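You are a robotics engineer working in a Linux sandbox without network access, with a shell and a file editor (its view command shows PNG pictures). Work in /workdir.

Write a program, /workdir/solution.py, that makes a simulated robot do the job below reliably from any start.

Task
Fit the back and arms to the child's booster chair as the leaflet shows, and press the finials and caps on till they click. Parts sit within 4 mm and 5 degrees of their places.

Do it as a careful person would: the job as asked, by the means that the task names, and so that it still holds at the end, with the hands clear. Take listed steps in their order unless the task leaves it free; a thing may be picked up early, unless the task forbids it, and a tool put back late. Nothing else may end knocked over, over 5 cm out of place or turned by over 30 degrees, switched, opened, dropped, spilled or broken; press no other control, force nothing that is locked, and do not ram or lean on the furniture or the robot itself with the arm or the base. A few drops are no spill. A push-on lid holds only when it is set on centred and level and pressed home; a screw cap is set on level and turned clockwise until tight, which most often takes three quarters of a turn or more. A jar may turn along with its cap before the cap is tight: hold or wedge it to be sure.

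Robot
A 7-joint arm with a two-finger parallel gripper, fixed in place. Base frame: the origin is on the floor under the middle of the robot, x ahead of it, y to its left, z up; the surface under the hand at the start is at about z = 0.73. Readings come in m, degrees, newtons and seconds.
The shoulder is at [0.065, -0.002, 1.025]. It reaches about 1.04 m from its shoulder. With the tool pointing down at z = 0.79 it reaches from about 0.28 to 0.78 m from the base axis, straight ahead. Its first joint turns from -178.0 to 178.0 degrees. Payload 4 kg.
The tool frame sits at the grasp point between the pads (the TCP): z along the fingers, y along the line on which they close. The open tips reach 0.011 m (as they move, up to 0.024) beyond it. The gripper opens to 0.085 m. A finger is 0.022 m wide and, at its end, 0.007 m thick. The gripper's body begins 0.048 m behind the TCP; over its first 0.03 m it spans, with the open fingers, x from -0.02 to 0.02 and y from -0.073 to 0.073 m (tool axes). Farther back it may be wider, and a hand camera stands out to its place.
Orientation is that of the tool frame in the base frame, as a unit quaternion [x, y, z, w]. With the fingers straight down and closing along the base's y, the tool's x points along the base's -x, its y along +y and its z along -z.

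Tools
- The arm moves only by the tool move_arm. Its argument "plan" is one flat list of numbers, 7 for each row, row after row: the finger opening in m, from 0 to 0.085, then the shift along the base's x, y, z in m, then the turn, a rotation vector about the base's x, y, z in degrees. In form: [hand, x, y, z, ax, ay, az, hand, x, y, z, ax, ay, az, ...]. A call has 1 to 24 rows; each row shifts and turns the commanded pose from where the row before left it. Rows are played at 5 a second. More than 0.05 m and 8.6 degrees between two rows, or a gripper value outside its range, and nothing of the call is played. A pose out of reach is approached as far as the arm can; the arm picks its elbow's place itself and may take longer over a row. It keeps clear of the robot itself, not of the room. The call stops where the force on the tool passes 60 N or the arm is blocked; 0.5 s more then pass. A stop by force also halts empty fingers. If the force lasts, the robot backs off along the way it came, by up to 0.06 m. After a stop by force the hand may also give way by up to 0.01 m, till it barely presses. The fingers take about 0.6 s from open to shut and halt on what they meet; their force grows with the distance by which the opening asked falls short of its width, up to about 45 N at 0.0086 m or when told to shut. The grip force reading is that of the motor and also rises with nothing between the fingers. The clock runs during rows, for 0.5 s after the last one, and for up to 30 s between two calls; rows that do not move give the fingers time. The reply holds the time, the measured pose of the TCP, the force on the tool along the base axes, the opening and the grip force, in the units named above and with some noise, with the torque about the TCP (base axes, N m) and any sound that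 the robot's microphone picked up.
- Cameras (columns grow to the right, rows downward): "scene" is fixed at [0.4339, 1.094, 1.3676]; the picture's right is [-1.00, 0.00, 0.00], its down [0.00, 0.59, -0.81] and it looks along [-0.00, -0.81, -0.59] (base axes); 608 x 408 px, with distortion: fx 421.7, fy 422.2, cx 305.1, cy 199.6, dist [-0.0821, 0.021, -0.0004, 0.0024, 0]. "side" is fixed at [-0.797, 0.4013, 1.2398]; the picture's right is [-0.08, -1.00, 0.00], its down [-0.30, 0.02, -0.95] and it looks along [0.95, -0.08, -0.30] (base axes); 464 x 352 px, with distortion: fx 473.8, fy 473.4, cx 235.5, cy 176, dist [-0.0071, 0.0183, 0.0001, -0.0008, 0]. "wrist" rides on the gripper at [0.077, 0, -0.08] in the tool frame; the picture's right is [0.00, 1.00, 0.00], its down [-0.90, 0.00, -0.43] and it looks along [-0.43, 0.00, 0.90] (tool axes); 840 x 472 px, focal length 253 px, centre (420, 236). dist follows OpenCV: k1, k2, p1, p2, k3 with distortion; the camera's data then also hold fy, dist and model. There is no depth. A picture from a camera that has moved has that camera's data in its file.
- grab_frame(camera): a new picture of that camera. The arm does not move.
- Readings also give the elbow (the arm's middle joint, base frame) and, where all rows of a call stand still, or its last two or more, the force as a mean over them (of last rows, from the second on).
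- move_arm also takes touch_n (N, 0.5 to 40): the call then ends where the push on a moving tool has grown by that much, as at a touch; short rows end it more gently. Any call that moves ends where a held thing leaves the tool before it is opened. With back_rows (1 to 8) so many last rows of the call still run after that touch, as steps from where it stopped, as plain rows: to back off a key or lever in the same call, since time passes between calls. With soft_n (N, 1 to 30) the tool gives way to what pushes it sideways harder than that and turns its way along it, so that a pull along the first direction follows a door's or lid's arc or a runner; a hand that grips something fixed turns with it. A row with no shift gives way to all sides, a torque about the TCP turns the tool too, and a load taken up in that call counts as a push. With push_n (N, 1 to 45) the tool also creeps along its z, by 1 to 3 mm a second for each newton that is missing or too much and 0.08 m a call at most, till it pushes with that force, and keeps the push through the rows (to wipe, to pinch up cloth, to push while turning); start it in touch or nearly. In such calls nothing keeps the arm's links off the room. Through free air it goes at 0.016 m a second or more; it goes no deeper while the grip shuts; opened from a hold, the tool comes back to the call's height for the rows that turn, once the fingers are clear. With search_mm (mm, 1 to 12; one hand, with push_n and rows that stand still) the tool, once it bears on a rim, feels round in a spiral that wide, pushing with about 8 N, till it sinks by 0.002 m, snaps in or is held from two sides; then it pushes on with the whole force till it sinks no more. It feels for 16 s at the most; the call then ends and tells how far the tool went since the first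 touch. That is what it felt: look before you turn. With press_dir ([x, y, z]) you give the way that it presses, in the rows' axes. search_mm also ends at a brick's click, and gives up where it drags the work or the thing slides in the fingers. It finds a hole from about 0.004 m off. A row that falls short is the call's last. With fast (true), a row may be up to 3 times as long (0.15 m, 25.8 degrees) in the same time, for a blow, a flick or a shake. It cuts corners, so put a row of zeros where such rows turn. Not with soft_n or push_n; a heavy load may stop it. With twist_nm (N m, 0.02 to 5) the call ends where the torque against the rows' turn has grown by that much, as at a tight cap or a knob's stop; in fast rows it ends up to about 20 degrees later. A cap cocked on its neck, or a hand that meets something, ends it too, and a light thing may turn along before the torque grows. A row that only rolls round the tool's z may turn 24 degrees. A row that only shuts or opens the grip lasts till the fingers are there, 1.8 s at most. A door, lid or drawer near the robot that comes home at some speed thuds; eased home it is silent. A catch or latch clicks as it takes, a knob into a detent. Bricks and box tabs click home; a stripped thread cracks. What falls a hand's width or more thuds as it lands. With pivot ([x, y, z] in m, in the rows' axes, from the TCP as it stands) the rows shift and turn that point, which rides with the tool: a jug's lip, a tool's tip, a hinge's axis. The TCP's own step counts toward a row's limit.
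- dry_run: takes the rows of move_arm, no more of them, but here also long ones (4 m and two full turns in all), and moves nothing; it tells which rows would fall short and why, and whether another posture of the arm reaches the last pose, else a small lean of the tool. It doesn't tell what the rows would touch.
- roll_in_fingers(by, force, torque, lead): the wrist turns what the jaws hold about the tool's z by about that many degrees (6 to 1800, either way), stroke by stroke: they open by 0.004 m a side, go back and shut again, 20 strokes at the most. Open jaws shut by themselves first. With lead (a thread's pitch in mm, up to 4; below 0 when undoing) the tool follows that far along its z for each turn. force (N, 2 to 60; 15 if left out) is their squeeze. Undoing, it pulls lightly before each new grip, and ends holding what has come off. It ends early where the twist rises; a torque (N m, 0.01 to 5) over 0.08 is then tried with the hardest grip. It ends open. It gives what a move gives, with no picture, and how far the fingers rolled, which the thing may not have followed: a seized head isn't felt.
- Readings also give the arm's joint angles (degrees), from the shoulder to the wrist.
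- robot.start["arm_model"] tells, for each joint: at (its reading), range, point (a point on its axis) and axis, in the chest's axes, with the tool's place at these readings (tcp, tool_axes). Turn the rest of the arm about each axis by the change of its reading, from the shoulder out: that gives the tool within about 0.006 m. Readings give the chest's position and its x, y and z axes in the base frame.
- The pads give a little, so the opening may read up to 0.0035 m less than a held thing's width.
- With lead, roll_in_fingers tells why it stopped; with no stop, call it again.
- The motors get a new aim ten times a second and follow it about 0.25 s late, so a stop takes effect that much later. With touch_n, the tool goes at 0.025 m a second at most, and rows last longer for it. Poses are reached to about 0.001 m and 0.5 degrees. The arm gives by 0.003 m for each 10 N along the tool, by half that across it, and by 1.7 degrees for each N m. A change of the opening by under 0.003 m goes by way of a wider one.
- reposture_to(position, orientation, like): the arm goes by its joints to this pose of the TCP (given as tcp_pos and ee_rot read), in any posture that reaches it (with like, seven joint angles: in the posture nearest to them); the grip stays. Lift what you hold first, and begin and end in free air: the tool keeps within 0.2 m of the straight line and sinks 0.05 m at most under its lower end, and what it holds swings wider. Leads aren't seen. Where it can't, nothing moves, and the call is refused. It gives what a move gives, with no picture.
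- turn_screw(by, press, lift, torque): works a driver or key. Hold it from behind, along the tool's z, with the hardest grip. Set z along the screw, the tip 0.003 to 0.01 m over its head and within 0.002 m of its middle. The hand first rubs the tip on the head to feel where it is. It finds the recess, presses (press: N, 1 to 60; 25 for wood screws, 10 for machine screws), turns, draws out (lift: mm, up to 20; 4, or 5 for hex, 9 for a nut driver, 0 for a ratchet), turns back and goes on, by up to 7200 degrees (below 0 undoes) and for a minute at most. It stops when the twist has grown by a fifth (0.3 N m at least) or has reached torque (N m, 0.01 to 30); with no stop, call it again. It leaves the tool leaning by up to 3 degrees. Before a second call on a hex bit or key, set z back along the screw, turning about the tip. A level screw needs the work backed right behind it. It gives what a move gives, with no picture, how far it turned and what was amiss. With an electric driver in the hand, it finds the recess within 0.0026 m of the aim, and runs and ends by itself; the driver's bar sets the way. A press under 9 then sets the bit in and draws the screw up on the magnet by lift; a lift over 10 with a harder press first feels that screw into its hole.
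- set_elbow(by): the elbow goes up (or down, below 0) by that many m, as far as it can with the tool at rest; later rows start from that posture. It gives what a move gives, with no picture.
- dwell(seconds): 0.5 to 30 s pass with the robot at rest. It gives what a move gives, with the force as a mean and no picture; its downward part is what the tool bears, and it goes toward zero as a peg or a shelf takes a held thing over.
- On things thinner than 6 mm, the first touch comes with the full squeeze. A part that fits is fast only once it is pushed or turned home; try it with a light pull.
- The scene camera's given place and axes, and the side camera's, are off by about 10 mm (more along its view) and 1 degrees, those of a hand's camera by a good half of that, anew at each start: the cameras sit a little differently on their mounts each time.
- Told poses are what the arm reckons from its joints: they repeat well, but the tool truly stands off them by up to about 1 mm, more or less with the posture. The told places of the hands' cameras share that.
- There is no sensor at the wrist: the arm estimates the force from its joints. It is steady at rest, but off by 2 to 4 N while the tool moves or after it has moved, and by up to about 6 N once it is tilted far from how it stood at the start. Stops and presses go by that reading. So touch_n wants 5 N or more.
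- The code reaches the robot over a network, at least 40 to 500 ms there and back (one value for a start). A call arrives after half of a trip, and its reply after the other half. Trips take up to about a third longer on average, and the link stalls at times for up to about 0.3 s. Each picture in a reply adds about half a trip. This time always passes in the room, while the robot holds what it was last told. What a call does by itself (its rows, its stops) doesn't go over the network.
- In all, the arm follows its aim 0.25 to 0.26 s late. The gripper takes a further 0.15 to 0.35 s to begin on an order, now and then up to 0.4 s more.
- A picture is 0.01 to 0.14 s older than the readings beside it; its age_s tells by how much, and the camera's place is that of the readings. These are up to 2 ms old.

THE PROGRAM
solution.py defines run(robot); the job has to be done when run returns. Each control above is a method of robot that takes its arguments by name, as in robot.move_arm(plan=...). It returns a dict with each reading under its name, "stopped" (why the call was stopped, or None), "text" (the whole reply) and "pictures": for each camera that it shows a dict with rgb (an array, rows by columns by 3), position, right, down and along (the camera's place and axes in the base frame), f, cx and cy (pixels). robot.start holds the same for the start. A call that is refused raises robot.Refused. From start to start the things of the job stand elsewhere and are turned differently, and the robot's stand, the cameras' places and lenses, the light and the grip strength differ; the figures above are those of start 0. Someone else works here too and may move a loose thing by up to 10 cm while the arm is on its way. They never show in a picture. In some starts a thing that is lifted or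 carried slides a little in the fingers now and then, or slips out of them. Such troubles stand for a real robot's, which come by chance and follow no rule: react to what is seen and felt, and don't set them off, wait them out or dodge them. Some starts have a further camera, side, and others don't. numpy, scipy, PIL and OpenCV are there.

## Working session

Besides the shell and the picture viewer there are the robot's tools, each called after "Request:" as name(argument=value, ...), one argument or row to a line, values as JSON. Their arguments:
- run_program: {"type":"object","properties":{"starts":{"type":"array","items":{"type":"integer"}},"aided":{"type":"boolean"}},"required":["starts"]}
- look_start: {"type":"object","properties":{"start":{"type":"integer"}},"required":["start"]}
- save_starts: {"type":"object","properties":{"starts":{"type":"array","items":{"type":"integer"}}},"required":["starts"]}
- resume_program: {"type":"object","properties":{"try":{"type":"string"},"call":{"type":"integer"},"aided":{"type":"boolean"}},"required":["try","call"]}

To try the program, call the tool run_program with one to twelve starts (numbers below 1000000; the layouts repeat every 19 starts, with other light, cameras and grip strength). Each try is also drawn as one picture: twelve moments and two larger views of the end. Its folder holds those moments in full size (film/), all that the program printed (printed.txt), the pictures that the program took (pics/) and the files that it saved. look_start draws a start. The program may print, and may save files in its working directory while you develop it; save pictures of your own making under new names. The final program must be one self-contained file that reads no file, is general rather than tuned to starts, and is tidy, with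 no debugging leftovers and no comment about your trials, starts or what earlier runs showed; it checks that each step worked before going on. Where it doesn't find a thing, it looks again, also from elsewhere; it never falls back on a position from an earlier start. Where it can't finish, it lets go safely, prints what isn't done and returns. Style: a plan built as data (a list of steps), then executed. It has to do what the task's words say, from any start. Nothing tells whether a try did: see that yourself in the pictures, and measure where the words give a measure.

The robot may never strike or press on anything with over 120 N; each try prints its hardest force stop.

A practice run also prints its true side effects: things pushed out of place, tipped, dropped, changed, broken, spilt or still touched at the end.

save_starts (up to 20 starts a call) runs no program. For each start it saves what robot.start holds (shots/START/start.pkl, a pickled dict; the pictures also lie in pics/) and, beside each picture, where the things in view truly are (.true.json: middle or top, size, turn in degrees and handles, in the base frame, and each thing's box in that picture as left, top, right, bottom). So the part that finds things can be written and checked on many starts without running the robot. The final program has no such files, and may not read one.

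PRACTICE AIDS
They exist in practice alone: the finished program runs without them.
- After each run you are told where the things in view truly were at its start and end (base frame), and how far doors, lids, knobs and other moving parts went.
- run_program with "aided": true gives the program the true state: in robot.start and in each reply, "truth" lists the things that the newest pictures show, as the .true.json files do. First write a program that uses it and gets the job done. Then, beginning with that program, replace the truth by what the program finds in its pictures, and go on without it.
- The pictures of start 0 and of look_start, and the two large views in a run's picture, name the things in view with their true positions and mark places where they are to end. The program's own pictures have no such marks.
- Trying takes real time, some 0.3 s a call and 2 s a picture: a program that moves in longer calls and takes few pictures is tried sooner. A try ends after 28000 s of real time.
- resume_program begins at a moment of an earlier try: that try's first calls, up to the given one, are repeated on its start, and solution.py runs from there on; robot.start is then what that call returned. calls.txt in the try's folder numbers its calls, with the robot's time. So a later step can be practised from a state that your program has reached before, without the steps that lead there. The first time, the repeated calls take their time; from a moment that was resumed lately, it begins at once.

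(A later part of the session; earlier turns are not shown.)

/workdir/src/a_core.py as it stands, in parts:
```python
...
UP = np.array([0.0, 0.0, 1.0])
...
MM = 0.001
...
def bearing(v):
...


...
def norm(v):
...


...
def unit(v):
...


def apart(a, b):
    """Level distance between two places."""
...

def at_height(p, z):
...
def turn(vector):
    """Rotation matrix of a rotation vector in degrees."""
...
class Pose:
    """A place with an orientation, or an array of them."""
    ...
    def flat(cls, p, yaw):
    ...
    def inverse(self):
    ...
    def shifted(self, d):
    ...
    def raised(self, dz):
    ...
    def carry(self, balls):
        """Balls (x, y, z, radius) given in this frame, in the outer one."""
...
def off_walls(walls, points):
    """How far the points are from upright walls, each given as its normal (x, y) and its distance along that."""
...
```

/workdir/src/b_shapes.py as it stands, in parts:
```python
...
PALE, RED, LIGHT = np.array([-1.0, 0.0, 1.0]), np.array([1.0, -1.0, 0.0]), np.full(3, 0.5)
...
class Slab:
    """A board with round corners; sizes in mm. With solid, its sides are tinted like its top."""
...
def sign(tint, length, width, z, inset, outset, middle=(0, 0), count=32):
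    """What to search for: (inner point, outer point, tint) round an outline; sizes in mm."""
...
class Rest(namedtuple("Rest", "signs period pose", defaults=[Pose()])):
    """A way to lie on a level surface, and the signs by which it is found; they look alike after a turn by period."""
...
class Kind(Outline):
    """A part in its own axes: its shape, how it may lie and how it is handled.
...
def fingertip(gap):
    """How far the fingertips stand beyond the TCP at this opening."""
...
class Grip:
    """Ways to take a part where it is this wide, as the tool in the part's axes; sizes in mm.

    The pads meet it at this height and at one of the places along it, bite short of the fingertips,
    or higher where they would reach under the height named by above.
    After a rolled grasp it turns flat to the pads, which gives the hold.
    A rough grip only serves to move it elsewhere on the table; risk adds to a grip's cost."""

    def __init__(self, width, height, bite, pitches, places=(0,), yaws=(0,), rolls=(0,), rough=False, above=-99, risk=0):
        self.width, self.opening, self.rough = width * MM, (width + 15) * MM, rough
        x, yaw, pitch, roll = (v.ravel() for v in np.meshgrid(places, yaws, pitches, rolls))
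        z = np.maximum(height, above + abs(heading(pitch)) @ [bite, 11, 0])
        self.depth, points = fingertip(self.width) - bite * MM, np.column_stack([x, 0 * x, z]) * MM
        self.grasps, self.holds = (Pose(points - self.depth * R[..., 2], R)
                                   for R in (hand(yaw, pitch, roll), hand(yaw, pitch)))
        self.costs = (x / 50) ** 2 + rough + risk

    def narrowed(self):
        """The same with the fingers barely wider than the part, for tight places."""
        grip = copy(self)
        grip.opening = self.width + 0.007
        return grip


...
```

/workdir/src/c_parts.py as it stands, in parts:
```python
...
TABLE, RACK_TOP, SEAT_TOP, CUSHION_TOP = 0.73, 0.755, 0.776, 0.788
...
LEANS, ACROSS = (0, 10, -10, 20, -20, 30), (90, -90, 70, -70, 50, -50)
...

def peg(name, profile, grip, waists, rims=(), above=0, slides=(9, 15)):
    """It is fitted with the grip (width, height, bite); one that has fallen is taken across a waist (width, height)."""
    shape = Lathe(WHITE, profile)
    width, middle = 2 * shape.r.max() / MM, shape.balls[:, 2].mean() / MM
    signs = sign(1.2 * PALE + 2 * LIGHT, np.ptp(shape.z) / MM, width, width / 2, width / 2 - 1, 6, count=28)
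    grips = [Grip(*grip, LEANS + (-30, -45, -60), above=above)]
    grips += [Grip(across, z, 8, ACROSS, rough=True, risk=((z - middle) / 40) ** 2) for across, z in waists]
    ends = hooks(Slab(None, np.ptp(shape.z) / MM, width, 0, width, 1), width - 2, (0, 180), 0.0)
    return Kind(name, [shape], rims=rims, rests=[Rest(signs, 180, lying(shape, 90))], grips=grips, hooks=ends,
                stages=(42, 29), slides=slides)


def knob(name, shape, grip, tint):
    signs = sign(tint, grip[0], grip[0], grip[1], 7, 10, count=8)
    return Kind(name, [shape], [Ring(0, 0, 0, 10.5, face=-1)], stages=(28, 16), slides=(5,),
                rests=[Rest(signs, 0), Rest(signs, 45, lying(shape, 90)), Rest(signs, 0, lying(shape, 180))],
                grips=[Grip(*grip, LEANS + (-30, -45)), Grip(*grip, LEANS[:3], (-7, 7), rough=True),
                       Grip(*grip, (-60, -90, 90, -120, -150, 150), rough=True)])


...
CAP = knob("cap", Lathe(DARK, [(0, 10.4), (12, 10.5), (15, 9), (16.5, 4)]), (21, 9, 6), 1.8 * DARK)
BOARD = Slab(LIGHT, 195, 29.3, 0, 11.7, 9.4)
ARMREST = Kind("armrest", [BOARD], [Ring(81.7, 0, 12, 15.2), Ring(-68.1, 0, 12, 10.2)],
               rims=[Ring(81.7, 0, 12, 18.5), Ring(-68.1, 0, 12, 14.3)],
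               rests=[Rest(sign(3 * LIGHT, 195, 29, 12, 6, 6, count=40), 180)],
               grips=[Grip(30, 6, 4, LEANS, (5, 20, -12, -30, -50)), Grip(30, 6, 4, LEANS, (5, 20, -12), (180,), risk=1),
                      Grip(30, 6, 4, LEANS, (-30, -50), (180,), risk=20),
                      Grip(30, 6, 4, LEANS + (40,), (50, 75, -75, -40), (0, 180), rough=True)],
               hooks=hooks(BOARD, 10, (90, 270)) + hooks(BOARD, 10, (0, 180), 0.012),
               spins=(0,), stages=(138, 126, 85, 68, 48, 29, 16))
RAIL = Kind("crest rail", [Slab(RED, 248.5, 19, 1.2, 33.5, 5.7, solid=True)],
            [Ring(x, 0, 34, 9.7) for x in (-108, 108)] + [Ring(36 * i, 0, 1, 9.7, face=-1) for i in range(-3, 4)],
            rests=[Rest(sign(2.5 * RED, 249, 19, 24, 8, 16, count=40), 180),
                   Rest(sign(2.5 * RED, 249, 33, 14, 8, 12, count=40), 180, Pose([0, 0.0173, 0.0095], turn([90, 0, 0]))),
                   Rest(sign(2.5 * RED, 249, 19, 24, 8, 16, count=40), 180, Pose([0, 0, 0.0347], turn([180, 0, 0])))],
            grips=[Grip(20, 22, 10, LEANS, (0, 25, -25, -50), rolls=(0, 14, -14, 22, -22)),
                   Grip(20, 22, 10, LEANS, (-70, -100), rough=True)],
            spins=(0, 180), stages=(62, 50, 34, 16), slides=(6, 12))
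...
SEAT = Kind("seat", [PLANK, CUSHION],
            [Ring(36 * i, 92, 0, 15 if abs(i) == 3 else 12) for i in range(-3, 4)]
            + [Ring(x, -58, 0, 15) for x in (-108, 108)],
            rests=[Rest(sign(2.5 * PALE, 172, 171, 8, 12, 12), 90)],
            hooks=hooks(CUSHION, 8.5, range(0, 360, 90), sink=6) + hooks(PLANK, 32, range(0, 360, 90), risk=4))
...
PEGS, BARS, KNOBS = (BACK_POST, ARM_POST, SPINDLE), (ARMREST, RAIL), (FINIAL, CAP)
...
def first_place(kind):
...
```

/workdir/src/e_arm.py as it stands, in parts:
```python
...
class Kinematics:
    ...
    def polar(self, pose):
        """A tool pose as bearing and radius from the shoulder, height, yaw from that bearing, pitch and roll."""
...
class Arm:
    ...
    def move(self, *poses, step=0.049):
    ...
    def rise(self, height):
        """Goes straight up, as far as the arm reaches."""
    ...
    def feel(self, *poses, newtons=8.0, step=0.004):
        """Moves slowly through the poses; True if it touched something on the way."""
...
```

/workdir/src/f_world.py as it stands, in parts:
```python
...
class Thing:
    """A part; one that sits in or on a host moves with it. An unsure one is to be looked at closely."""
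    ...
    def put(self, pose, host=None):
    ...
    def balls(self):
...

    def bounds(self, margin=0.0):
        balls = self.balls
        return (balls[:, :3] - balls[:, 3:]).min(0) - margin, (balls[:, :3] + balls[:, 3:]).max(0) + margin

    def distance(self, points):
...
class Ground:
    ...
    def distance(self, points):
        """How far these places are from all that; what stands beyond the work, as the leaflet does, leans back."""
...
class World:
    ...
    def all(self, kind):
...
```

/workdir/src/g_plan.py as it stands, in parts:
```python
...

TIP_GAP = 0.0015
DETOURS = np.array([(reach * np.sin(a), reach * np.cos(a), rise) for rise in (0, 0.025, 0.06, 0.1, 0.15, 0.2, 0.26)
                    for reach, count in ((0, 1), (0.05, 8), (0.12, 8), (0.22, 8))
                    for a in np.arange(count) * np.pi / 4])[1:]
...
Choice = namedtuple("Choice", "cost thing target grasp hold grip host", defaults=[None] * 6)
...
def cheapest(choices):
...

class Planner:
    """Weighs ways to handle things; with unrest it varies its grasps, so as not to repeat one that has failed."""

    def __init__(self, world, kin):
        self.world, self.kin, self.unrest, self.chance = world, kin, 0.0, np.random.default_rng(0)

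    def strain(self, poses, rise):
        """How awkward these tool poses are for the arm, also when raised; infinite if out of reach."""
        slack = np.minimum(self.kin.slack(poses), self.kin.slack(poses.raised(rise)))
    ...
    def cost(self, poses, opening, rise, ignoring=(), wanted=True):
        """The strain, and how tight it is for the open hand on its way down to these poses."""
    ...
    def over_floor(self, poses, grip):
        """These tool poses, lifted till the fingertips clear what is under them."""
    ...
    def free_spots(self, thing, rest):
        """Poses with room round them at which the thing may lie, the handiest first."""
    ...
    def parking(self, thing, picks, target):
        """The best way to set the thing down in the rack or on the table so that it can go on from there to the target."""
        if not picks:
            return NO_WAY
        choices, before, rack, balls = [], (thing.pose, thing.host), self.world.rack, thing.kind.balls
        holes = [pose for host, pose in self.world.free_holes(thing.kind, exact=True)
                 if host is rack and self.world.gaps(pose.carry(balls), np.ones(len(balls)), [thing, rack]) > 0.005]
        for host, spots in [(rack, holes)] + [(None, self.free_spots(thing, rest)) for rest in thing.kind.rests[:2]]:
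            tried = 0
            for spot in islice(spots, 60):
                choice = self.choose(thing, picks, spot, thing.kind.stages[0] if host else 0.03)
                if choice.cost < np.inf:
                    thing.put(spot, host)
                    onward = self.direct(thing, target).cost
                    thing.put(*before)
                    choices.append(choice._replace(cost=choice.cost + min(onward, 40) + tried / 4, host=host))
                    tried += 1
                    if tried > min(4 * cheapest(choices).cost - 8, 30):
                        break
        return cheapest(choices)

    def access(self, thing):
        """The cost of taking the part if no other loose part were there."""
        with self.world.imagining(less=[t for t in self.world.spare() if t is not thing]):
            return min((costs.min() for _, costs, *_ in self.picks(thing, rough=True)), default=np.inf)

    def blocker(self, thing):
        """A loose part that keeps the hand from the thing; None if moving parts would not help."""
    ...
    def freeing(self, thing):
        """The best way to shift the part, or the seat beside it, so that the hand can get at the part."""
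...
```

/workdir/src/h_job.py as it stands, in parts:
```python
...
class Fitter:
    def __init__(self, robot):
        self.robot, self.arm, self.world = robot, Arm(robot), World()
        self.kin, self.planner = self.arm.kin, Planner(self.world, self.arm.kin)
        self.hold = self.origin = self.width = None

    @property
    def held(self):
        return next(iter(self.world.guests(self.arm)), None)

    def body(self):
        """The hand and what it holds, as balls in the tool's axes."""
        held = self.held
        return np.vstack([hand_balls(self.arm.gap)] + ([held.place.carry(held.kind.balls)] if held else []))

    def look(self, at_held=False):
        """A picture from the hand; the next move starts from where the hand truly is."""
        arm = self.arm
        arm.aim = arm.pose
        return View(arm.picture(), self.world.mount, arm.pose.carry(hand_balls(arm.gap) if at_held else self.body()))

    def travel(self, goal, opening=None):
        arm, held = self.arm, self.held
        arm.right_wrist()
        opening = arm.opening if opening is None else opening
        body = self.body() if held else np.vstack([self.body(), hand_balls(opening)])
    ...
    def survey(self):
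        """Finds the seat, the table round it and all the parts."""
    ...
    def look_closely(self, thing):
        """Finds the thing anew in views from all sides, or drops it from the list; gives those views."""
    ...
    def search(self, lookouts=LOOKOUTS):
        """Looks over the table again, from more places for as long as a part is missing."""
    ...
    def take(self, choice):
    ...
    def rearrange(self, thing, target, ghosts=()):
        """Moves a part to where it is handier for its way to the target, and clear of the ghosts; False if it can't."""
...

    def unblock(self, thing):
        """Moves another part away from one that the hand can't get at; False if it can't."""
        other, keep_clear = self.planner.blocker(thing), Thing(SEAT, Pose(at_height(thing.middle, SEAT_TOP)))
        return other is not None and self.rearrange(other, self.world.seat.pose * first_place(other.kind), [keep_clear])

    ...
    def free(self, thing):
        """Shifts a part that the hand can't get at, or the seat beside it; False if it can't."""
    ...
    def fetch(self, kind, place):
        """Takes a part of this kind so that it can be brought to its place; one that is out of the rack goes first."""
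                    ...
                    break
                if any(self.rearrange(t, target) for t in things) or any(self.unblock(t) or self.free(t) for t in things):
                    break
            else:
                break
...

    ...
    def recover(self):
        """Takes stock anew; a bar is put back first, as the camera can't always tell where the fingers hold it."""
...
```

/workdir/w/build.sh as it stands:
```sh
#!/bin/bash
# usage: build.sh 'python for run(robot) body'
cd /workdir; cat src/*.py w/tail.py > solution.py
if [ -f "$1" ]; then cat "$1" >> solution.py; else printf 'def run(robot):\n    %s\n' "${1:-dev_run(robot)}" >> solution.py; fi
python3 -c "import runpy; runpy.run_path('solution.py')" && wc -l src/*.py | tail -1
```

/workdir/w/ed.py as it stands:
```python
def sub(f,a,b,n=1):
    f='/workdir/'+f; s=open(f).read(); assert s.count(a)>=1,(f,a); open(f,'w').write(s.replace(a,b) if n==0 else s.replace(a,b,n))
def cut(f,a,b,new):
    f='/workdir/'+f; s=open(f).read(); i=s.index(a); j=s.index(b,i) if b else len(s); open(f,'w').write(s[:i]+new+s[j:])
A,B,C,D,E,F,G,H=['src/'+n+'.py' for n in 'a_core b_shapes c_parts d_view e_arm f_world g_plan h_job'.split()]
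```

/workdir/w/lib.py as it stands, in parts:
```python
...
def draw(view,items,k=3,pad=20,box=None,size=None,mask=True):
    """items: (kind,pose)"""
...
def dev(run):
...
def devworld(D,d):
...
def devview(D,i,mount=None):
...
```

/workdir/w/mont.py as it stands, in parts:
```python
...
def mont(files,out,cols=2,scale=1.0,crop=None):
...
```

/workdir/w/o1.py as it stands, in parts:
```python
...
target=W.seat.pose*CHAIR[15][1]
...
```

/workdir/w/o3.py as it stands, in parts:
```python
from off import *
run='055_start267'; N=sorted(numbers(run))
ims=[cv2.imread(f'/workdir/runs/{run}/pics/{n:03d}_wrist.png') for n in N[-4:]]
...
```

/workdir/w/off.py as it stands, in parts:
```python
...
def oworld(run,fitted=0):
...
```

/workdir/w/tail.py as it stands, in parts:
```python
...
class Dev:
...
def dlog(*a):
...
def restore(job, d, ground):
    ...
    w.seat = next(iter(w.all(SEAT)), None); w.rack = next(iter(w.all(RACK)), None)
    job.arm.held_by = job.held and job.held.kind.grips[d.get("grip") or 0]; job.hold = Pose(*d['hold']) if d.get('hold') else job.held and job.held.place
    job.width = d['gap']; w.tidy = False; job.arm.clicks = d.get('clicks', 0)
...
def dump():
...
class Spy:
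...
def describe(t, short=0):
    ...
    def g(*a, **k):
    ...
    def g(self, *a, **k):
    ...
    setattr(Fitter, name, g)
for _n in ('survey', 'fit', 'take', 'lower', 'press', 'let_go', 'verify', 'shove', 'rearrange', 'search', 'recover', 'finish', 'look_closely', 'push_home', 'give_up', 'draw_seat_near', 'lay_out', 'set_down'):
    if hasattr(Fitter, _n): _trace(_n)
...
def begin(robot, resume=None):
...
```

View /workdir/w/a.png

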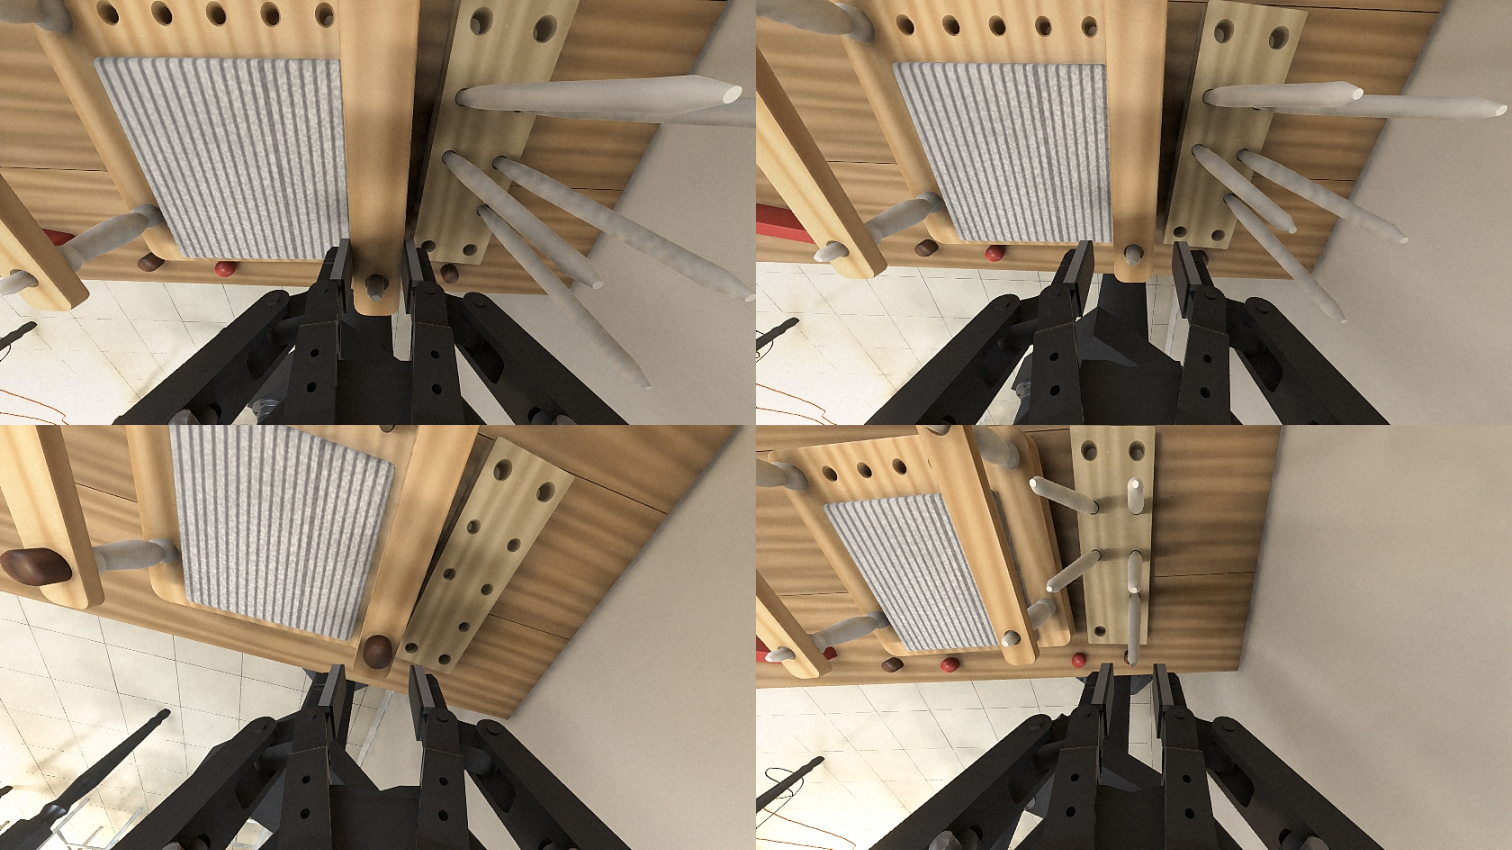

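```bash
cd /workdir/w && python3 - <<'EOF'
from ed import *
sub(B, '''    A rough grip only serves to move it elsewhere on the table; risk adds to a grip's cost."""

    def __init__(self, width, height, bite, pitches, places=(0,), yaws=(0,), rolls=(0,), rough=False, above=-99, risk=0):
''','''    A rough grip only serves to move it elsewhere on the table; risk adds to a grip's cost.
    With fallen, the sizes are those of the part as it lies at that pose."""

    def __init__(self, width, height, bite, pitches, places=(0,), yaws=(0,), rolls=(0,), rough=False, above=-99, risk=0,
                 fallen=Pose()):
''')
sub(B, "self.grasps, self.holds = (Pose(points - self.depth * R[..., 2], R)", "self.grasps, self.holds = (fallen.inverse() * Pose(points - self.depth * R[..., 2], R)")
sub(C, '''def peg(name''', '''def rolled(slab, roll):
    """A bar that is rolled about its length, with its lowest edge on the level and its middle over the origin."""
    R = turn([roll, 0, 0])
    return Pose(abs(R[2]) @ slab.half * UP - R @ slab.middle, R)


def fallen_grip(slab, roll, depth):
    """The grip by which a bar that lies rolled over is tipped; the fingertips go depth (mm) below its top."""
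    pose = rolled(slab, roll)
    _, width, height = 2 * abs(pose.R) @ slab.half / MM
    return Grip(width, height - depth / 2, depth / 2, LEANS[:5], (0, 25, -25, 55, -55), (0, 180), rough=True, fallen=pose)


def peg(name''')
sub(C, "BOARD = Slab(LIGHT, 195, 29.3, 0, 11.7, 9.4)", "BOARD, BEAM = Slab(LIGHT, 195, 29.3, 0, 11.7, 9.4), Slab(RED, 248.5, 19, 1.2, 33.5, 5.7, solid=True)")
sub(C, "rests=[Rest(sign(3 * LIGHT, 195, 29, 12, 6, 6, count=40), 180)],", """rests=[Rest(sign(3 * LIGHT, 195, 29, 12, 6, 6, count=40), 180),
                      Rest(sign(3 * LIGHT, 195, 12, 24, 5, 12, count=40), 180, rolled(BOARD, 90))],""")
sub(C, "Grip(30, 6, 4, LEANS + (40,), (50, 75, -75, -40), (0, 180), rough=True)],", "Grip(30, 6, 4, LEANS + (40,), (50, 75, -75, -40), (0, 180), rough=True), fallen_grip(BOARD, 90, 12)],")
sub(C, 'RAIL = Kind("crest rail", [Slab(RED, 248.5, 19, 1.2, 33.5, 5.7, solid=True)],', 'RAIL = Kind("crest rail", [BEAM],')
sub(C, "180, Pose([0, 0.0173, 0.0095], turn([90, 0, 0]))),", "180, rolled(BEAM, 90)),")
sub(C, "180, Pose([0, 0, 0.0347], turn([180, 0, 0])))],", "180, rolled(BEAM, 180))],")
sub(C, "Grip(20, 22, 10, LEANS, (-70, -100), rough=True)],", """Grip(20, 22, 10, LEANS, (-70, -100), rough=True), fallen_grip(BEAM, 90, 6), fallen_grip(BEAM, 180, 14)],
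            hooks=hooks(Slab(None, 248.5, 19, 0, 19, 1), 14, (0, 180), 0.0),""")
sub(C, "Grip(*grip, (-60, -90, 90, -120, -150, 150), rough=True)])", "Grip(*grip, (-40, -60, -90, 90, -120, -130, 140, 150), rough=True)])")
cut(F, '    @property\n    def level(self):', '    def bounds(', '''    @property
    def level(self):
        """Axes on the table with x along it; for the seat, its own."""
        along = self.pose.R[:, 2 if self.kind.round else 0]
        return self.pose if self.kind is SEAT else Pose.flat(at_height(self.middle, TABLE), bearing(along))

    @property
    def roll(self):
        """How far a bar lies rolled over, in whole quarter turns."""
        return 90 * round(np.arctan2(*self.pose.R[2, 1:]) / (np.pi / 2)) if self.kind in BARS else 0

''')
sub(G, "TIP_GAP = 0.0015\n", "TIP_GAP = 0.0015\nTIPPED, SWEEP = 51, 0.1\n")
sub(G, '''class Planner:''', '''def sweep(tools):
    """The level shift toward the lower finger by which a rolled hand tips a bar over."""
    across = tools.R[..., 1]
    return SWEEP * unit(across * [1, 1, 0] * -across[..., 2:])


class Planner:''')
sub(G, '''    def access(self, thing):''', '''    def tipping(self, thing):
        """The best way to hold a bar that lies rolled over on one edge, with room to tip it onto the next side."""
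        picks, choices = self.picks(thing, rough=True) if thing.roll else [], []
        edge = Rest(None, 360, rolled(thing.kind.solids[0], thing.roll - np.sign(thing.roll) * TIPPED)) if picks else None
        for spot in islice(self.free_spots(thing, edge), 300) if picks else ():
            for grip, costs, grasps, holds in picks:
                tools, narrow = spot * holds, grip.narrowed()
                shifts = np.outer([0, 0.5, 1], sweep(tools[0]))
                room = self.world.room(np.vstack([spot.shifted(shift).carry(thing.kind.balls) for shift in shifts]), [thing])
                wanted = (room > 0.012) & (norm(self.over_floor(tools, narrow).p - tools.p) < 0.002)
                costs = costs + np.max([self.cost(tools.shifted(shift), narrow.opening, 0.03, [thing], wanted)
                                        for shift in shifts], axis=0) + (0.04 - room) / 0.005
                choices.append(Choice(costs.min(), thing, spot, grasps[costs.argmin()], holds[costs.argmin()], grip))
        return cheapest(choices)

    def access(self, thing):''')
sub(G, "for spot in islice(spots, 60):", "for spot in islice(spots, 300):")
sub(H, '''    def unblock(self, thing):''', '''    def tip(self, thing):
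        """Tips a bar that lies rolled over onto its next side, by letting go of it on the move; False if it can't."""
        arm, choice = self.arm, self.planner.tipping(thing)
        if choice.cost == np.inf:
            return False
        self.take(choice)
        tool = choice.target * thing.place.inverse()
        self.travel(tool.raised(0.03))
        arm.feel(tool.raised(-0.002))
        thing.put(choice.target.shifted(sweep(tool) / 3))
        arm.held_by, arm.opening = None, choice.grip.narrowed().opening
        arm.move(arm.aim.shifted(sweep(tool)).raised(0.003), step=0.026)
        arm.rise(0.04)
        self.look_closely(thing)
        return True

    def unblock(self, thing):''')
sub(H, '''                if any(self.rearrange(t, target) for t in things) or any(self.unblock(t) or self.free(t) for t in things):
                    break
''','''                if any(self.tip(t) or self.rearrange(t, target) for t in things):
                    break
                if any(self.unblock(t) or self.free(t) for t in things):
                    break
''')
EOF
sed -i "s/for _n in ('survey', 'fit',/for _n in ('tip', 'survey', 'fit',/" tail.py
cat > exp_tip.py <<'EOF'
def run(robot):
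    job = begin(robot); w = job.world; arm = job.arm
    try:
        job.survey()
        for i in range(6):
            t = w.all(RAIL)[0]
            if t.roll == 0:
                f = Thing.roll; Thing.roll = property(lambda s: 0.001 * 0 + (-360 if s is t else 0))
                c = job.planner.tipping(t); Thing.roll = f
                tipping = job.planner.tipping; job.planner.tipping = lambda th: c
                ok = job.tip(t); job.planner.tipping = tipping
            else:
                ok = job.tip(t)
            if not w.all(RAIL): job.search()
            u = [u for p in Dev.pics[-4:] for u in p['truth'] or [] if 'rail' in u['name']][-1]
            print(i, ok, 'roll', w.all(RAIL)[0].roll, 'true', u['tilt'], np.round(u['centre'], 3), describe(w.all(RAIL)[0], 1), Dev.t)
            if not ok: break
    except Exception as e:
        dlog(traceback.format_exc()); print('CRASH', repr(e))
    finally: dump()
EOF
cat > o6.py <<'EOF'
from off import *
run='055_start267'; W,kin=oworld(run,11); P=Planner(W,kin)
t=W.all(RAIL)[0]
for yaw,roll in ((57,90),(57,-90),(237,90)):
    t.put(Pose.flat(np.array([0.56,0.264,TABLE]),yaw)*rolled(BEAM,roll)); t0=time.time()
    c=P.tipping(t); print(t.roll,[(round(g.width,3),round(c.min(),1)) for g,c,*_ in P.picks(t,True)],c.cost,c.target and np.round(kin.polar(c.target*c.hold),2),time.time()-t0)
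    print('free',P.freeing(t).cost, 'gap to rack',W.rack.distance(t.balls[:,:3]).min())
t.put(Pose.flat(np.array([0.62,0.2,TABLE]),57)*rolled(BEAM,90)); t0=time.time()
c=P.tipping(t); print(t.roll,[(round(g.width,3),round(c.min(),1)) for g,c,*_ in P.picks(t,True)],c.cost,c.target and np.round(kin.polar(c.target*c.hold),2),time.time()-t0)
EOF
python3 o6.py; python3 o1.py
```

```text
90 [] inf None 0.04385805130004883
free 1.3780598885574489 gap to rack 0.015212377146745754
-90 [] inf None 0.0404810905456543
free 1.3780598885574502 gap to rack 0.015212377146745846
90 [] inf None 0.04661417007446289
free 1.3780598885574555 gap to rack 0.015212377146745846
90 [] inf None 0.09769415855407715
['cap [0.258 0.322 0.738] lean 0 host None'] seat [0.4   0.405 0.753] lean 0 host None
6 cap [0.414 0.217 0.738] lean 180 host None
direct inf
[(True, np.float64(2.4399219804873384))]
park 31.54734082976981
radius 0.4158680167059933 inland 0.09988647 dist 0.02828757649004432
upright direct 2.8094363813002676
```

```bash
cd /workdir/w && cat >> o6.py <<'EOF'
g=RAIL.grips[2]
for p,yaw in (([0.56,0.264],57),([0.62,0.2],57),([0.2,0.55],57)):
    t.put(Pose.flat(np.array([*p,TABLE]),yaw)*rolled(BEAM,90))
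    aimed=t.pose*RAIL.spins[None]*g.grasps[:,None]; poses=P.over_floor(aimed,g); slope=abs(aimed.R[...,2,:])
    bite=slope@[0.011,-g.width/2,fingertip(g.width)-g.depth]-(poses.p-aimed.p)[...,2]
    print(g.width,g.opening,np.round(bite[:3]*1000,1).tolist(),np.round(aimed.R[0,:,2,2],2),P.strain(poses,0.05).min(0),P.cost(poses,g.opening,0.05).min(0),P.cost(poses,g.narrowed().opening,0.05).min(0),off_walls(kin.walls,t.middle))
    t0=time.time(); c=P.tipping(t); print(c.cost,c.target and np.round(kin.polar(c.target*c.hold),2),time.time()-t0)
EOF
python3 o6.py | tail -6
```

```text
0.032299999999999995 0.047299999999999995 [[-11.5, -18.5], [-11.5, -18.6], [-11.5, -18.6]] [-1.  1.] [0.04200803        inf] [0.04200803        inf] [0.04200803        inf] 0.1351492020136747
inf None 0.02533864974975586
0.032299999999999995 0.047299999999999995 [[3.0, 3.0], [4.9, 4.9], [4.9, 4.9]] [-1.  1.] [0.06974858        inf] [inf inf] [inf inf] 0.047440571892431005
inf None 0.050698280334472656
0.032299999999999995 0.047299999999999995 [[3.0, 3.0], [4.9, 4.9], [4.9, 4.9]] [-1.  1.] [0.01727388        inf] [0.02207636        inf] [1.96763542        inf] 0.5912871173774092
11.184816871266651 [88.89  0.65  0.77 28.43 -0.   51.  ] 0.7021620273590088
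```

```bash
cd /workdir && w/build.sh w/exp_tip.py
```

```text
  2260 total
```

Request:
run_program(
  starts=[258,266],
  aided=true,
)

```text
start 258: the program ran to its end; ended at 33 s after 18 calls; force stops 0; side effects: none; picture: runs/057_start258/film.png
truly, at the start (base frame, m): booster chair seat middle [0.308, 0.466, 0.759], turned -45.0 degrees; chair back post middle [0.589, 0.356, 0.844], turned -48.0 degrees; chair back post middle [0.557, 0.392, 0.844], turned -48.0 degrees; chair arm post middle [0.441, 0.222, 0.795], turned -48.0 degrees; chair arm post middle [0.409, 0.258, 0.795], turned -48.0 degrees; chair spindle middle [0.552, 0.323, 0.826], turned -48.0 degrees; chair spindle middle [0.52, 0.358, 0.826], turned -48.0 degrees; chair spindle middle [0.515, 0.289, 0.826], turned -48.0 degrees; chair spindle middle [0.483, 0.325, 0.826], turned -48.0 degrees; chair spindle middle [0.478, 0.256, 0.826], turned -48.0 degrees; chair armrest middle [0.302, 0.696, 0.736], turned -42.0 degrees; chair armrest middle [0.223, 0.732, 0.736], turned -42.0 degrees; red crest rail middle [0.544, 0.552, 0.747], turned -25.0 degrees; red chair finial middle [0.142, 0.583, 0.741], turned 173.0 degrees; red chair finial middle [0.362, 0.619, 0.741], turned 161.0 degrees; dark armrest cap middle [0.179, 0.365, 0.738], turned -118.0 degrees
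truly, at the end (base frame, m): booster chair seat middle [0.308, 0.466, 0.759], turned -45.0 degrees; chair back post middle [0.589, 0.356, 0.844], turned -48.0 degrees; chair back post middle [0.557, 0.392, 0.844], turned -48.0 degrees; chair arm post middle [0.441, 0.222, 0.795], turned -48.0 degrees; chair arm post middle [0.409, 0.258, 0.795], turned -48.0 degrees; chair spindle middle [0.552, 0.323, 0.826], turned -48.0 degrees; chair spindle middle [0.52, 0.358, 0.826], turned -48.0 degrees; chair spindle middle [0.515, 0.289, 0.826], turned -48.0 degrees; chair spindle middle [0.483, 0.325, 0.826], turned -48.0 degrees; chair spindle middle [0.478, 0.256, 0.826], turned -48.0 degrees; chair armrest middle [0.302, 0.696, 0.736], turned -42.0 degrees; chair armrest middle [0.223, 0.732, 0.736], turned -42.0 degrees; red crest rail middle [0.544, 0.552, 0.747], turned -25.0 degrees; red chair finial middle [0.142, 0.583, 0.741], turned 173.0 degrees; red chair finial middle [0.362, 0.619, 0.741], turned 161.0 degrees; dark armrest cap middle [0.179, 0.365, 0.738], turned -118.0 degrees
0 False roll 0 true 0 [0.544 0.552 0.747] e2 t0 32.8

start 266: the program ran to its end; ended at 26 s after 18 calls; force stops 0; side effects: none; picture: runs/057_start266/film.png
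truly, at the start (base frame, m): booster chair seat middle [0.449, 0.43, 0.759], turned -40.0 degrees; chair back post middle [0.659, 0.289, 0.844], turned -44.0 degrees; chair back post middle [0.624, 0.322, 0.844], turned -44.0 degrees; chair arm post middle [0.52, 0.145, 0.795], turned -44.0 degrees; chair arm post middle [0.485, 0.178, 0.795], turned -44.0 degrees; chair spindle middle [0.624, 0.253, 0.826], turned -44.0 degrees; chair spindle middle [0.59, 0.286, 0.826], turned -44.0 degrees; chair spindle middle [0.589, 0.217, 0.826], turned -44.0 degrees; chair spindle middle [0.555, 0.25, 0.826], turned -44.0 degrees; chair spindle middle [0.555, 0.181, 0.826], turned -44.0 degrees; chair armrest middle [0.374, 0.622, 0.736], turned -45.0 degrees; chair armrest middle [0.254, 0.598, 0.736], turned -35.0 degrees; red crest rail middle [0.716, 0.211, 0.747], turned -137.0 degrees; red chair finial middle [0.393, 0.157, 0.741], turned 110.0 degrees; red chair finial middle [0.114, 0.45, 0.741], turned 40.0 degrees; dark armrest cap middle [0.254, 0.502, 0.738], turned 113.0 degrees
truly, at the end (base frame, m): booster chair seat middle [0.449, 0.43, 0.759], turned -40.0 degrees; chair back post middle [0.659, 0.289, 0.844], turned -44.0 degrees; chair back post middle [0.624, 0.322, 0.844], turned -44.0 degrees; chair arm post middle [0.52, 0.145, 0.795], turned -44.0 degrees; chair arm post middle [0.485, 0.178, 0.795], turned -44.0 degrees; chair spindle middle [0.624, 0.253, 0.826], turned -44.0 degrees; chair spindle middle [0.59, 0.286, 0.826], turned -44.0 degrees; chair spindle middle [0.589, 0.217, 0.826], turned -44.0 degrees; chair spindle middle [0.555, 0.25, 0.826], turned -44.0 degrees; chair spindle middle [0.555, 0.181, 0.826], turned -44.0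 degrees; chair armrest middle [0.374, 0.622, 0.736], turned -45.0 degrees; chair armrest middle [0.254, 0.598, 0.736], turned -35.0 degrees; red crest rail middle [0.716, 0.211, 0.747], turned -137.0 degrees; red chair finial middle [0.393, 0.157, 0.741], turned 110.0 degrees; red chair finial middle [0.114, 0.45, 0.741], turned 40.0 degrees; dark armrest cap middle [0.254, 0.502, 0.738], turned 113.0 degrees
0 False roll 0 true 0 [0.716 0.211 0.747] e2 t0 26.4
```

```bash
cd /workdir && grep -a "== fit.*crest rail" runs/051_start24[1-9]/dev.txt | cut -c1-100; grep -a -A1 "FORCED" runs/052_start25[67]/dev.txt | cut -c1-120; grep -a "== recover" runs/052_start25[67]/dev.txt | cut -c1-120; cat > w/exp_tip.py <<'EOF'
def run(robot):
    job = begin(robot, RESUME); w = job.world; arm = job.arm
    try:
        if len(RESUME) > 2: job.recover()
        for i in range(8):
            t = w.all(RAIL)[0]
            if t.roll == 0:
                f = Thing.roll; Thing.roll = property(lambda s: -360 if s is t else 0); G = RAIL.grips; RAIL.grips = [fallen_grip(BEAM, 0, 12)]
                c = job.planner.tipping(t); Thing.roll = f
                tipping = job.planner.tipping; job.planner.tipping = lambda th: c; RAIL.grips = G + RAIL.grips
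                ok = job.tip(t); job.planner.tipping = tipping; RAIL.grips = G
            else:
                ok = job.tip(t)
            if not w.all(RAIL): job.search()
            u = [u for p in Dev.pics[-4:] for u in p['truth'] or [] if 'rail' in u['name']][-1]
            print(i, ok, 'roll', w.all(RAIL)[0].roll, 'true', u['tilt'], np.round(u['centre'], 3), describe(w.all(RAIL)[0], 1), Dev.t)
            if not ok: break
    except Exception as e:
        dlog(traceback.format_exc()); print('CRASH', repr(e))
    finally: dump()
EOF
```

```text
runs/051_start241/dev.txt:[281 448.7] == fit (state 92) crest rail 
runs/051_start242/dev.txt:[343 588.0] == fit (state 93) crest rail 
runs/051_start243/dev.txt:[286 565.7] == fit (state 90) crest rail 
runs/051_start244/dev.txt:[329 660.4] == fit (state 94) crest rail 
runs/051_start245/dev.txt:[309 535.8] == fit (state 96) crest rail 
runs/051_start246/dev.txt:[269 486.4] == fit (state 86) crest rail 
runs/051_start247/dev.txt:[270 560.7] == fit (state 87) crest rail 
runs/051_start248/dev.txt:[242 377.6] == fit (state 84) crest rail 
runs/051_start249/dev.txt:[234 382.0] == fit (state 84) crest rail 
runs/052_start256/dev.txt:[288 470.8]    FORCED DROP
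runs/052_start256/dev.txt-[289 474.5]   move 14  [0.6619 1.051 ] [40 94  9  7] F [0.4, -0.7, -0.5] T [0.22, 0.1, -0.04] 
--
runs/052_start257/dev.txt:[303 498.7]    FORCED DROP
runs/052_start257/dev.txt-[304 501.8]   move 11  [0.6125 1.0164] [ 46 -65 -10  -2] F [-1.8, 0.8, 0.0] T [-0.19, -0.22, -
runs/052_start256/dev.txt:[123 202.9] == recover (state 38)
runs/052_start256/dev.txt:[289 474.5] == recover (state 89)
runs/052_start256/dev.txt:[438 755.8] == recover (state 115)
runs/052_start256/dev.txt:[450 771.5] == recover (state 120)
runs/052_start257/dev.txt:[141 237.0] == recover (state 48)
runs/052_start257/dev.txt:[304 501.8] == recover (state 96)
runs/052_start257/dev.txt:[348 638.5] == recover (state 100)
runs/052_start257/dev.txt:[393 806.9] == recover (state 104)
```

```bash
cd /workdir && w/build.sh w/exp_tip.py && echo 'RESUME=("052_start256",89,1)' >> solution.py
```

```text
  2260 total
```

Request:
resume_program(
  try="052_start256",
  call=289,
  aided=true,
)

```text
start 256: the program ran to its end; ended at 476 s after 1 calls; force stops 0; side effects: none; picture: runs/058_start256/film.png
truly, at the start (base frame, m): booster chair seat middle [0.415, 0.397, 0.759], turned -43.0 degrees; chair back post middle [0.627, 0.268, 0.844], turned -45.0 degrees; chair back post middle [0.594, 0.302, 0.844], turned -45.0 degrees; chair arm post middle [0.485, 0.127, 0.795], turned -45.0 degrees; chair arm post middle [0.451, 0.162, 0.795], turned -45.0 degrees; chair spindle middle [0.592, 0.233, 0.826], turned -45.0 degrees; chair spindle middle [0.558, 0.267, 0.826], turned -45.0 degrees; chair spindle middle [0.556, 0.198, 0.826], turned -45.0 degrees; chair spindle middle [0.522, 0.232, 0.826], turned -45.0 degrees; chair spindle middle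 [0.521, 0.162, 0.826], turned -45.0 degrees; chair armrest middle [0.376, 0.621, 0.736], turned -54.0 degrees; chair armrest middle [0.238, 0.607, 0.736], turned -47.0 degrees; red crest rail middle [0.712, 0.219, 0.747], turned 41.0 degrees; red chair finial middle [0.122, 0.454, 0.741], turned 143.0 degrees; red chair finial middle [0.596, 0.463, 0.741], turned -124.0 degrees; dark armrest cap middle [0.211, 0.485, 0.738], turned 87.0 degrees
truly, at the end (base frame, m): booster chair seat middle [0.415, 0.397, 0.759], turned -43.0 degrees; chair back post middle [0.557, 0.39, 0.864], turned -44.0 degrees; chair back post middle [0.4, 0.538, 0.864], turned -14.0 degrees; chair arm post middle [0.454, 0.281, 0.815], turned -28.0 degrees; chair arm post middle [0.297, 0.429, 0.815], turned -14.0 degrees; chair spindle middle [0.426, 0.513, 0.846], turned -89.0 degrees; chair spindle middle [0.478, 0.464, 0.846], turned -29.0 degrees; chair spindle middle [0.531, 0.415, 0.846], turned 46.0 degrees; chair spindle middle [0.452, 0.489, 0.846], turned 31.0 degrees; chair spindle middle [0.505, 0.44, 0.846], turned -73.0 degrees; chair armrest middle [0.501, 0.331, 0.857], turned -43.0 degrees; chair armrest middle [0.344, 0.479, 0.857], turned -43.0 degrees; red crest rail middle [0.643, 0.495, 0.74], turned 140.0 degrees; red chair finial middle [0.122, 0.454, 0.741], turned 143.0 degrees; red chair finial middle [0.596, 0.463, 0.741], turned -124.0 degrees; dark armrest cap middle [0.211, 0.485, 0.738], turned 87.0 degrees
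CRASH Slipped('the part slipped out of the fingers')
```

```bash
cd /workdir && sed -i 's/job.arm.held_by = job.held and job.held.kind.grips\[d.get("grip") or 0\];/job.arm.held_by = job.held.kind.grips[d["grip"]] if job.held and d.get("grip") is not None else None;/' w/tail.py && w/build.sh w/exp_tip.py && echo 'RESUME=("052_start256",89,1)' >> solution.py
```

```text
  2260 total
```

Request:
resume_program(
  try="052_start256",
  call=289,
  aided=true,
)

```text
start 256: the program ran to its end; ended at 536 s after 23 calls; force stops 0; side effects: none; picture: runs/059_start256/film.png
truly, at the start (base frame, m): booster chair seat middle [0.415, 0.397, 0.759], turned -43.0 degrees; chair back post middle [0.627, 0.268, 0.844], turned -45.0 degrees; chair back post middle [0.594, 0.302, 0.844], turned -45.0 degrees; chair arm post middle [0.485, 0.127, 0.795], turned -45.0 degrees; chair arm post middle [0.451, 0.162, 0.795], turned -45.0 degrees; chair spindle middle [0.592, 0.233, 0.826], turned -45.0 degrees; chair spindle middle [0.558, 0.267, 0.826], turned -45.0 degrees; chair spindle middle [0.556, 0.198, 0.826], turned -45.0 degrees; chair spindle middle [0.522, 0.232, 0.826], turned -45.0 degrees; chair spindle middle [0.521, 0.162, 0.826], turned -45.0 degrees; chair armrest middle [0.376, 0.621, 0.736], turned -54.0 degrees; chair armrest middle [0.238, 0.607, 0.736], turned -47.0 degrees; red crest rail middle [0.712, 0.219, 0.747], turned 41.0 degrees; red chair finial middle [0.122, 0.454, 0.741], turned 143.0 degrees; red chair finial middle [0.596, 0.463, 0.741], turned -124.0 degrees; dark armrest cap middle [0.211, 0.485, 0.738], turned 87.0 degrees
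truly, at the end (base frame, m): booster chair seat middle [0.415, 0.397, 0.759], turned -43.0 degrees; chair back post middle [0.557, 0.39, 0.864], turned -44.0 degrees; chair back post middle [0.4, 0.538, 0.864], turned -14.0 degrees; chair arm post middle [0.454, 0.281, 0.815], turned -28.0 degrees; chair arm post middle [0.297, 0.429, 0.815], turned -14.0 degrees; chair spindle middle [0.426, 0.513, 0.846], turned -89.0 degrees; chair spindle middle [0.478, 0.464, 0.846], turned -29.0 degrees; chair spindle middle [0.531, 0.415, 0.846], turned 46.0 degrees; chair spindle middle [0.452, 0.489, 0.846], turned 31.0 degrees; chair spindle middle [0.505, 0.44, 0.846], turned -73.0 degrees; chair armrest middle [0.501, 0.331, 0.857], turned -43.0 degrees; chair armrest middle [0.344, 0.479, 0.857], turned -43.0 degrees; red crest rail middle [0.643, 0.495, 0.74], turned 140.0 degrees; red chair finial middle [0.122, 0.454, 0.741], turned 143.0 degrees; red chair finial middle [0.596, 0.463, 0.741], turned -124.0 degrees; dark armrest cap middle [0.211, 0.485, 0.738], turned 87.0 degrees
0 False roll 90 true 90 [0.643 0.495 0.74 ] e1 t90 535.4
```

```bash
cd /workdir/w && cat > o7.py <<'EOF'
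from lib import *
D=dev(sys.argv[1]); d=D['states'][-1]; W=devworld(D,d); kin=W.kin; P=Planner(W,kin)
t=W.all(RAIL)[0]; print(d['name'],t.roll,[(round(g.width,3),round(c.min(),1)) for g,c,*_ in P.picks(t,True)], 'r',apart(t.middle,kin.shoulder))
g=RAIL.grips[2].narrowed()
aimed=t.pose*RAIL.spins[None]*g.grasps[:,None]; poses=P.over_floor(aimed,g)
print('strain',P.strain(poses,0.05).min(), 'cost',P.cost(poses,g.opening,0.05).min(),'ground',W.ground.distance(t.balls[:,:3]+0.03*UP).min(), 'blocker',P.blocker(t),'free',P.freeing(t).cost, 'access',P.access(t))
v,_=devview(D,len(D['pics'])-2); v2,_=devview(D,len(D['pics'])-4)
mont([draw(x,[(RAIL,t.pose)],size=(600,400),pad=120) for x in (v,v2)],'a.png')
EOF
python3 o7.py 059_start256
```

```text
tip 90 [] r 0.7653217577612249
strain inf cost inf ground 0.02434147521853447 blocker None free inf access inf
```

View /workdir/w/a.png

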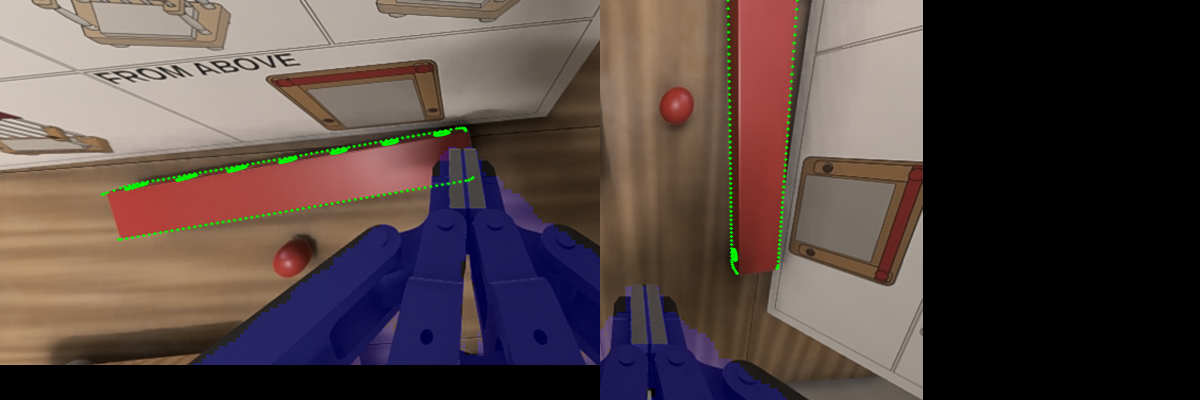

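```bash
cd /workdir/w && python3 - <<'EOF'
from ed import *
cut(C, 'def fallen_grip', 'def peg(name', '''def fallen_grip(slab, roll, depth, places=(0, 25, -25, 55, -55), rolls=(0,)):
    """A grip for a bar that lies rolled over; the fingertips go depth (mm) below its top."""
    pose = rolled(slab, roll)
    _, width, height = 2 * abs(pose.R) @ slab.half / MM
    return Grip(width, height - 1, depth - 1, LEANS, places, (0, 180), rolls, rough=True, fallen=pose)


''')
sub(C, "fallen_grip(BEAM, 90, 6), fallen_grip(BEAM, 180, 14)],", """fallen_grip(BEAM, 90, 6), fallen_grip(BEAM, 180, 14),
                   fallen_grip(BEAM, 90, 15, (0, 50, -50, 100, -100), (0, 16, -16, 26, -26))],""")
EOF
sed -i 's/RAIL.grips\[2\]/RAIL.grips[4]/' o7.py; cat >> o7.py <<'EOF'
t0=time.time(); pk=P.picks(t,True); c=P.parking(t,pk,W.seat.pose*first_place(RAIL)); print(c.cost, c.target and (np.round(c.target.p,2),np.round(c.target.lean)),time.time()-t0)
EOF
python3 o7.py 059_start256
```

```text
tip 90 [(np.float64(0.032), np.float64(6.5))] r 0.7653217577612249
strain 0.7153615803685022 cost 6.09841887348361 ground 0.02434147521853447 blocker None free 13.106441871400365 access 6.494322633472912
46.870507147356996 (array([0.32, 0.64, 0.74]), np.float64(90.0)) 1.3485805988311768
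```

```bash
cd /workdir && sed -i 's/^                ok = job.tip(t)$/                ok = job.tip(t) or job.rearrange(t, w.seat.pose * first_place(RAIL))/' w/exp_tip.py && w/build.sh w/exp_tip.py && echo 'RESUME=("052_start256",89,1)' >> solution.py
```

```text
  2261 total
```

Request:
resume_program(
  try="052_start256",
  call=289,
  aided=true,
)

```text
start 256: the program ran to its end; ended at 564 s after 31 calls; force stops 0; side effects: booster crest is still touched; picture: runs/060_start256/film.png
truly, at the start (base frame, m): booster chair seat middle [0.415, 0.397, 0.759], turned -43.0 degrees; chair back post middle [0.627, 0.268, 0.844], turned -45.0 degrees; chair back post middle [0.594, 0.302, 0.844], turned -45.0 degrees; chair arm post middle [0.485, 0.127, 0.795], turned -45.0 degrees; chair arm post middle [0.451, 0.162, 0.795], turned -45.0 degrees; chair spindle middle [0.592, 0.233, 0.826], turned -45.0 degrees; chair spindle middle [0.558, 0.267, 0.826], turned -45.0 degrees; chair spindle middle [0.556, 0.198, 0.826], turned -45.0 degrees; chair spindle middle [0.522, 0.232, 0.826], turned -45.0 degrees; chair spindle middle [0.521, 0.162, 0.826], turned -45.0 degrees; chair armrest middle [0.376, 0.621, 0.736], turned -54.0 degrees; chair armrest middle [0.238, 0.607, 0.736], turned -47.0 degrees; red crest rail middle [0.712, 0.219, 0.747], turned 41.0 degrees; red chair finial middle [0.122, 0.454, 0.741], turned 143.0 degrees; red chair finial middle [0.596, 0.463, 0.741], turned -124.0 degrees; dark armrest cap middle [0.211, 0.485, 0.738], turned 87.0 degrees
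truly, at the end (base frame, m): booster chair seat middle [0.415, 0.397, 0.759], turned -43.0 degrees; chair back post middle [0.557, 0.39, 0.864], turned -44.0 degrees; chair back post middle [0.4, 0.538, 0.864], turned -14.0 degrees; chair arm post middle [0.454, 0.281, 0.815], turned -28.0 degrees; chair arm post middle [0.297, 0.429, 0.815], turned -14.0 degrees; chair spindle middle [0.426, 0.513, 0.846], turned -89.0 degrees; chair spindle middle [0.478, 0.464, 0.846], turned -29.0 degrees; chair spindle middle [0.531, 0.415, 0.846], turned 46.0 degrees; chair spindle middle [0.452, 0.489, 0.846], turned 31.0 degrees; chair spindle middle [0.505, 0.44, 0.846], turned -73.0 degrees; chair armrest middle [0.501, 0.331, 0.857], turned -43.0 degrees; chair armrest middle [0.344, 0.479, 0.857], turned -43.0 degrees; red crest rail middle [0.652, 0.504, 0.74], turned 134.0 degrees; red chair finial middle [0.122, 0.454, 0.741], turned 143.0 degrees; dark armrest cap middle [0.211, 0.485, 0.738], turned 87.0 degrees; dark armrest cap middle [0.261, 0.279, 0.738], turned 139.0 degrees
CRASH Trouble('the crest rail is not between the fingers')
```

```bash
cd /workdir && grep -a -A12 "== take" runs/060_start256/dev.txt | cut -c1-200; ls runs/060_start256/film
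```

```text
[314 537.6] == take (state 4) cost 27.7 crest rail 4 None
[315 558.4]   move 11  [0.75   0.8206] [47 93 30 23] F [1.9, -1.6, 0.0] T [0.13, 0.25, 0.13] gap 47.6 elb -58
[316 558.4] PIC 10 wrist
[316 558.4]     fit crest rail 1 sup 0.85 ends 0.60 n 44 [ 0.1 -0.   0.1 -0.   0.   0. ] lean 87.6
[317 559.4]   move 1  [0.7486 0.8178] [47 92 30 24] F [2.2, -1.6, 2.0] T [-0.02, 0.28, 0.16] gap 47.6 elb -61
[318 562.2]   move 11 {'touch_n': 9.0} [0.7487 0.7653] [47 92 30 24] F [1.3, -4.0, 0.1] T [0.41, 0.19, -0.02] gap 47.6 elb -65
[319 562.2] PIC 11 wrist
[319 562.2]     fit crest rail 1 sup 0.71 ends 0.48 n 77 [-0.5 -0.   0.6  0.  -0.3 -0. ] lean 87.6
[319 562.2]     fit crest rail 1 sup 0.71 ends 0.48 n 77 [-0.  0. -0. -0.  0.  0.] lean 87.6
[320 564.0]   move 1  [0.7497 0.7728] [47 92 30 24] F [-1.1, -5.4, 9.8] T [0.29, 0.12, -0.04] gap 0.0 elb -62
[320 564.0] !!  take the crest rail is not between the fingers
[320 564.0] !!  tip the crest rail is not between the fingers
[320 564.0] Traceback (most recent call last):
00_471s.png
01_471s.png
02_523s.png
03_523s.png
04_523s.png
05_523s.png
06_558s.png
07_558s.png
08_558s.png
09_558s.png
10_564s.png
11_564s.png
```

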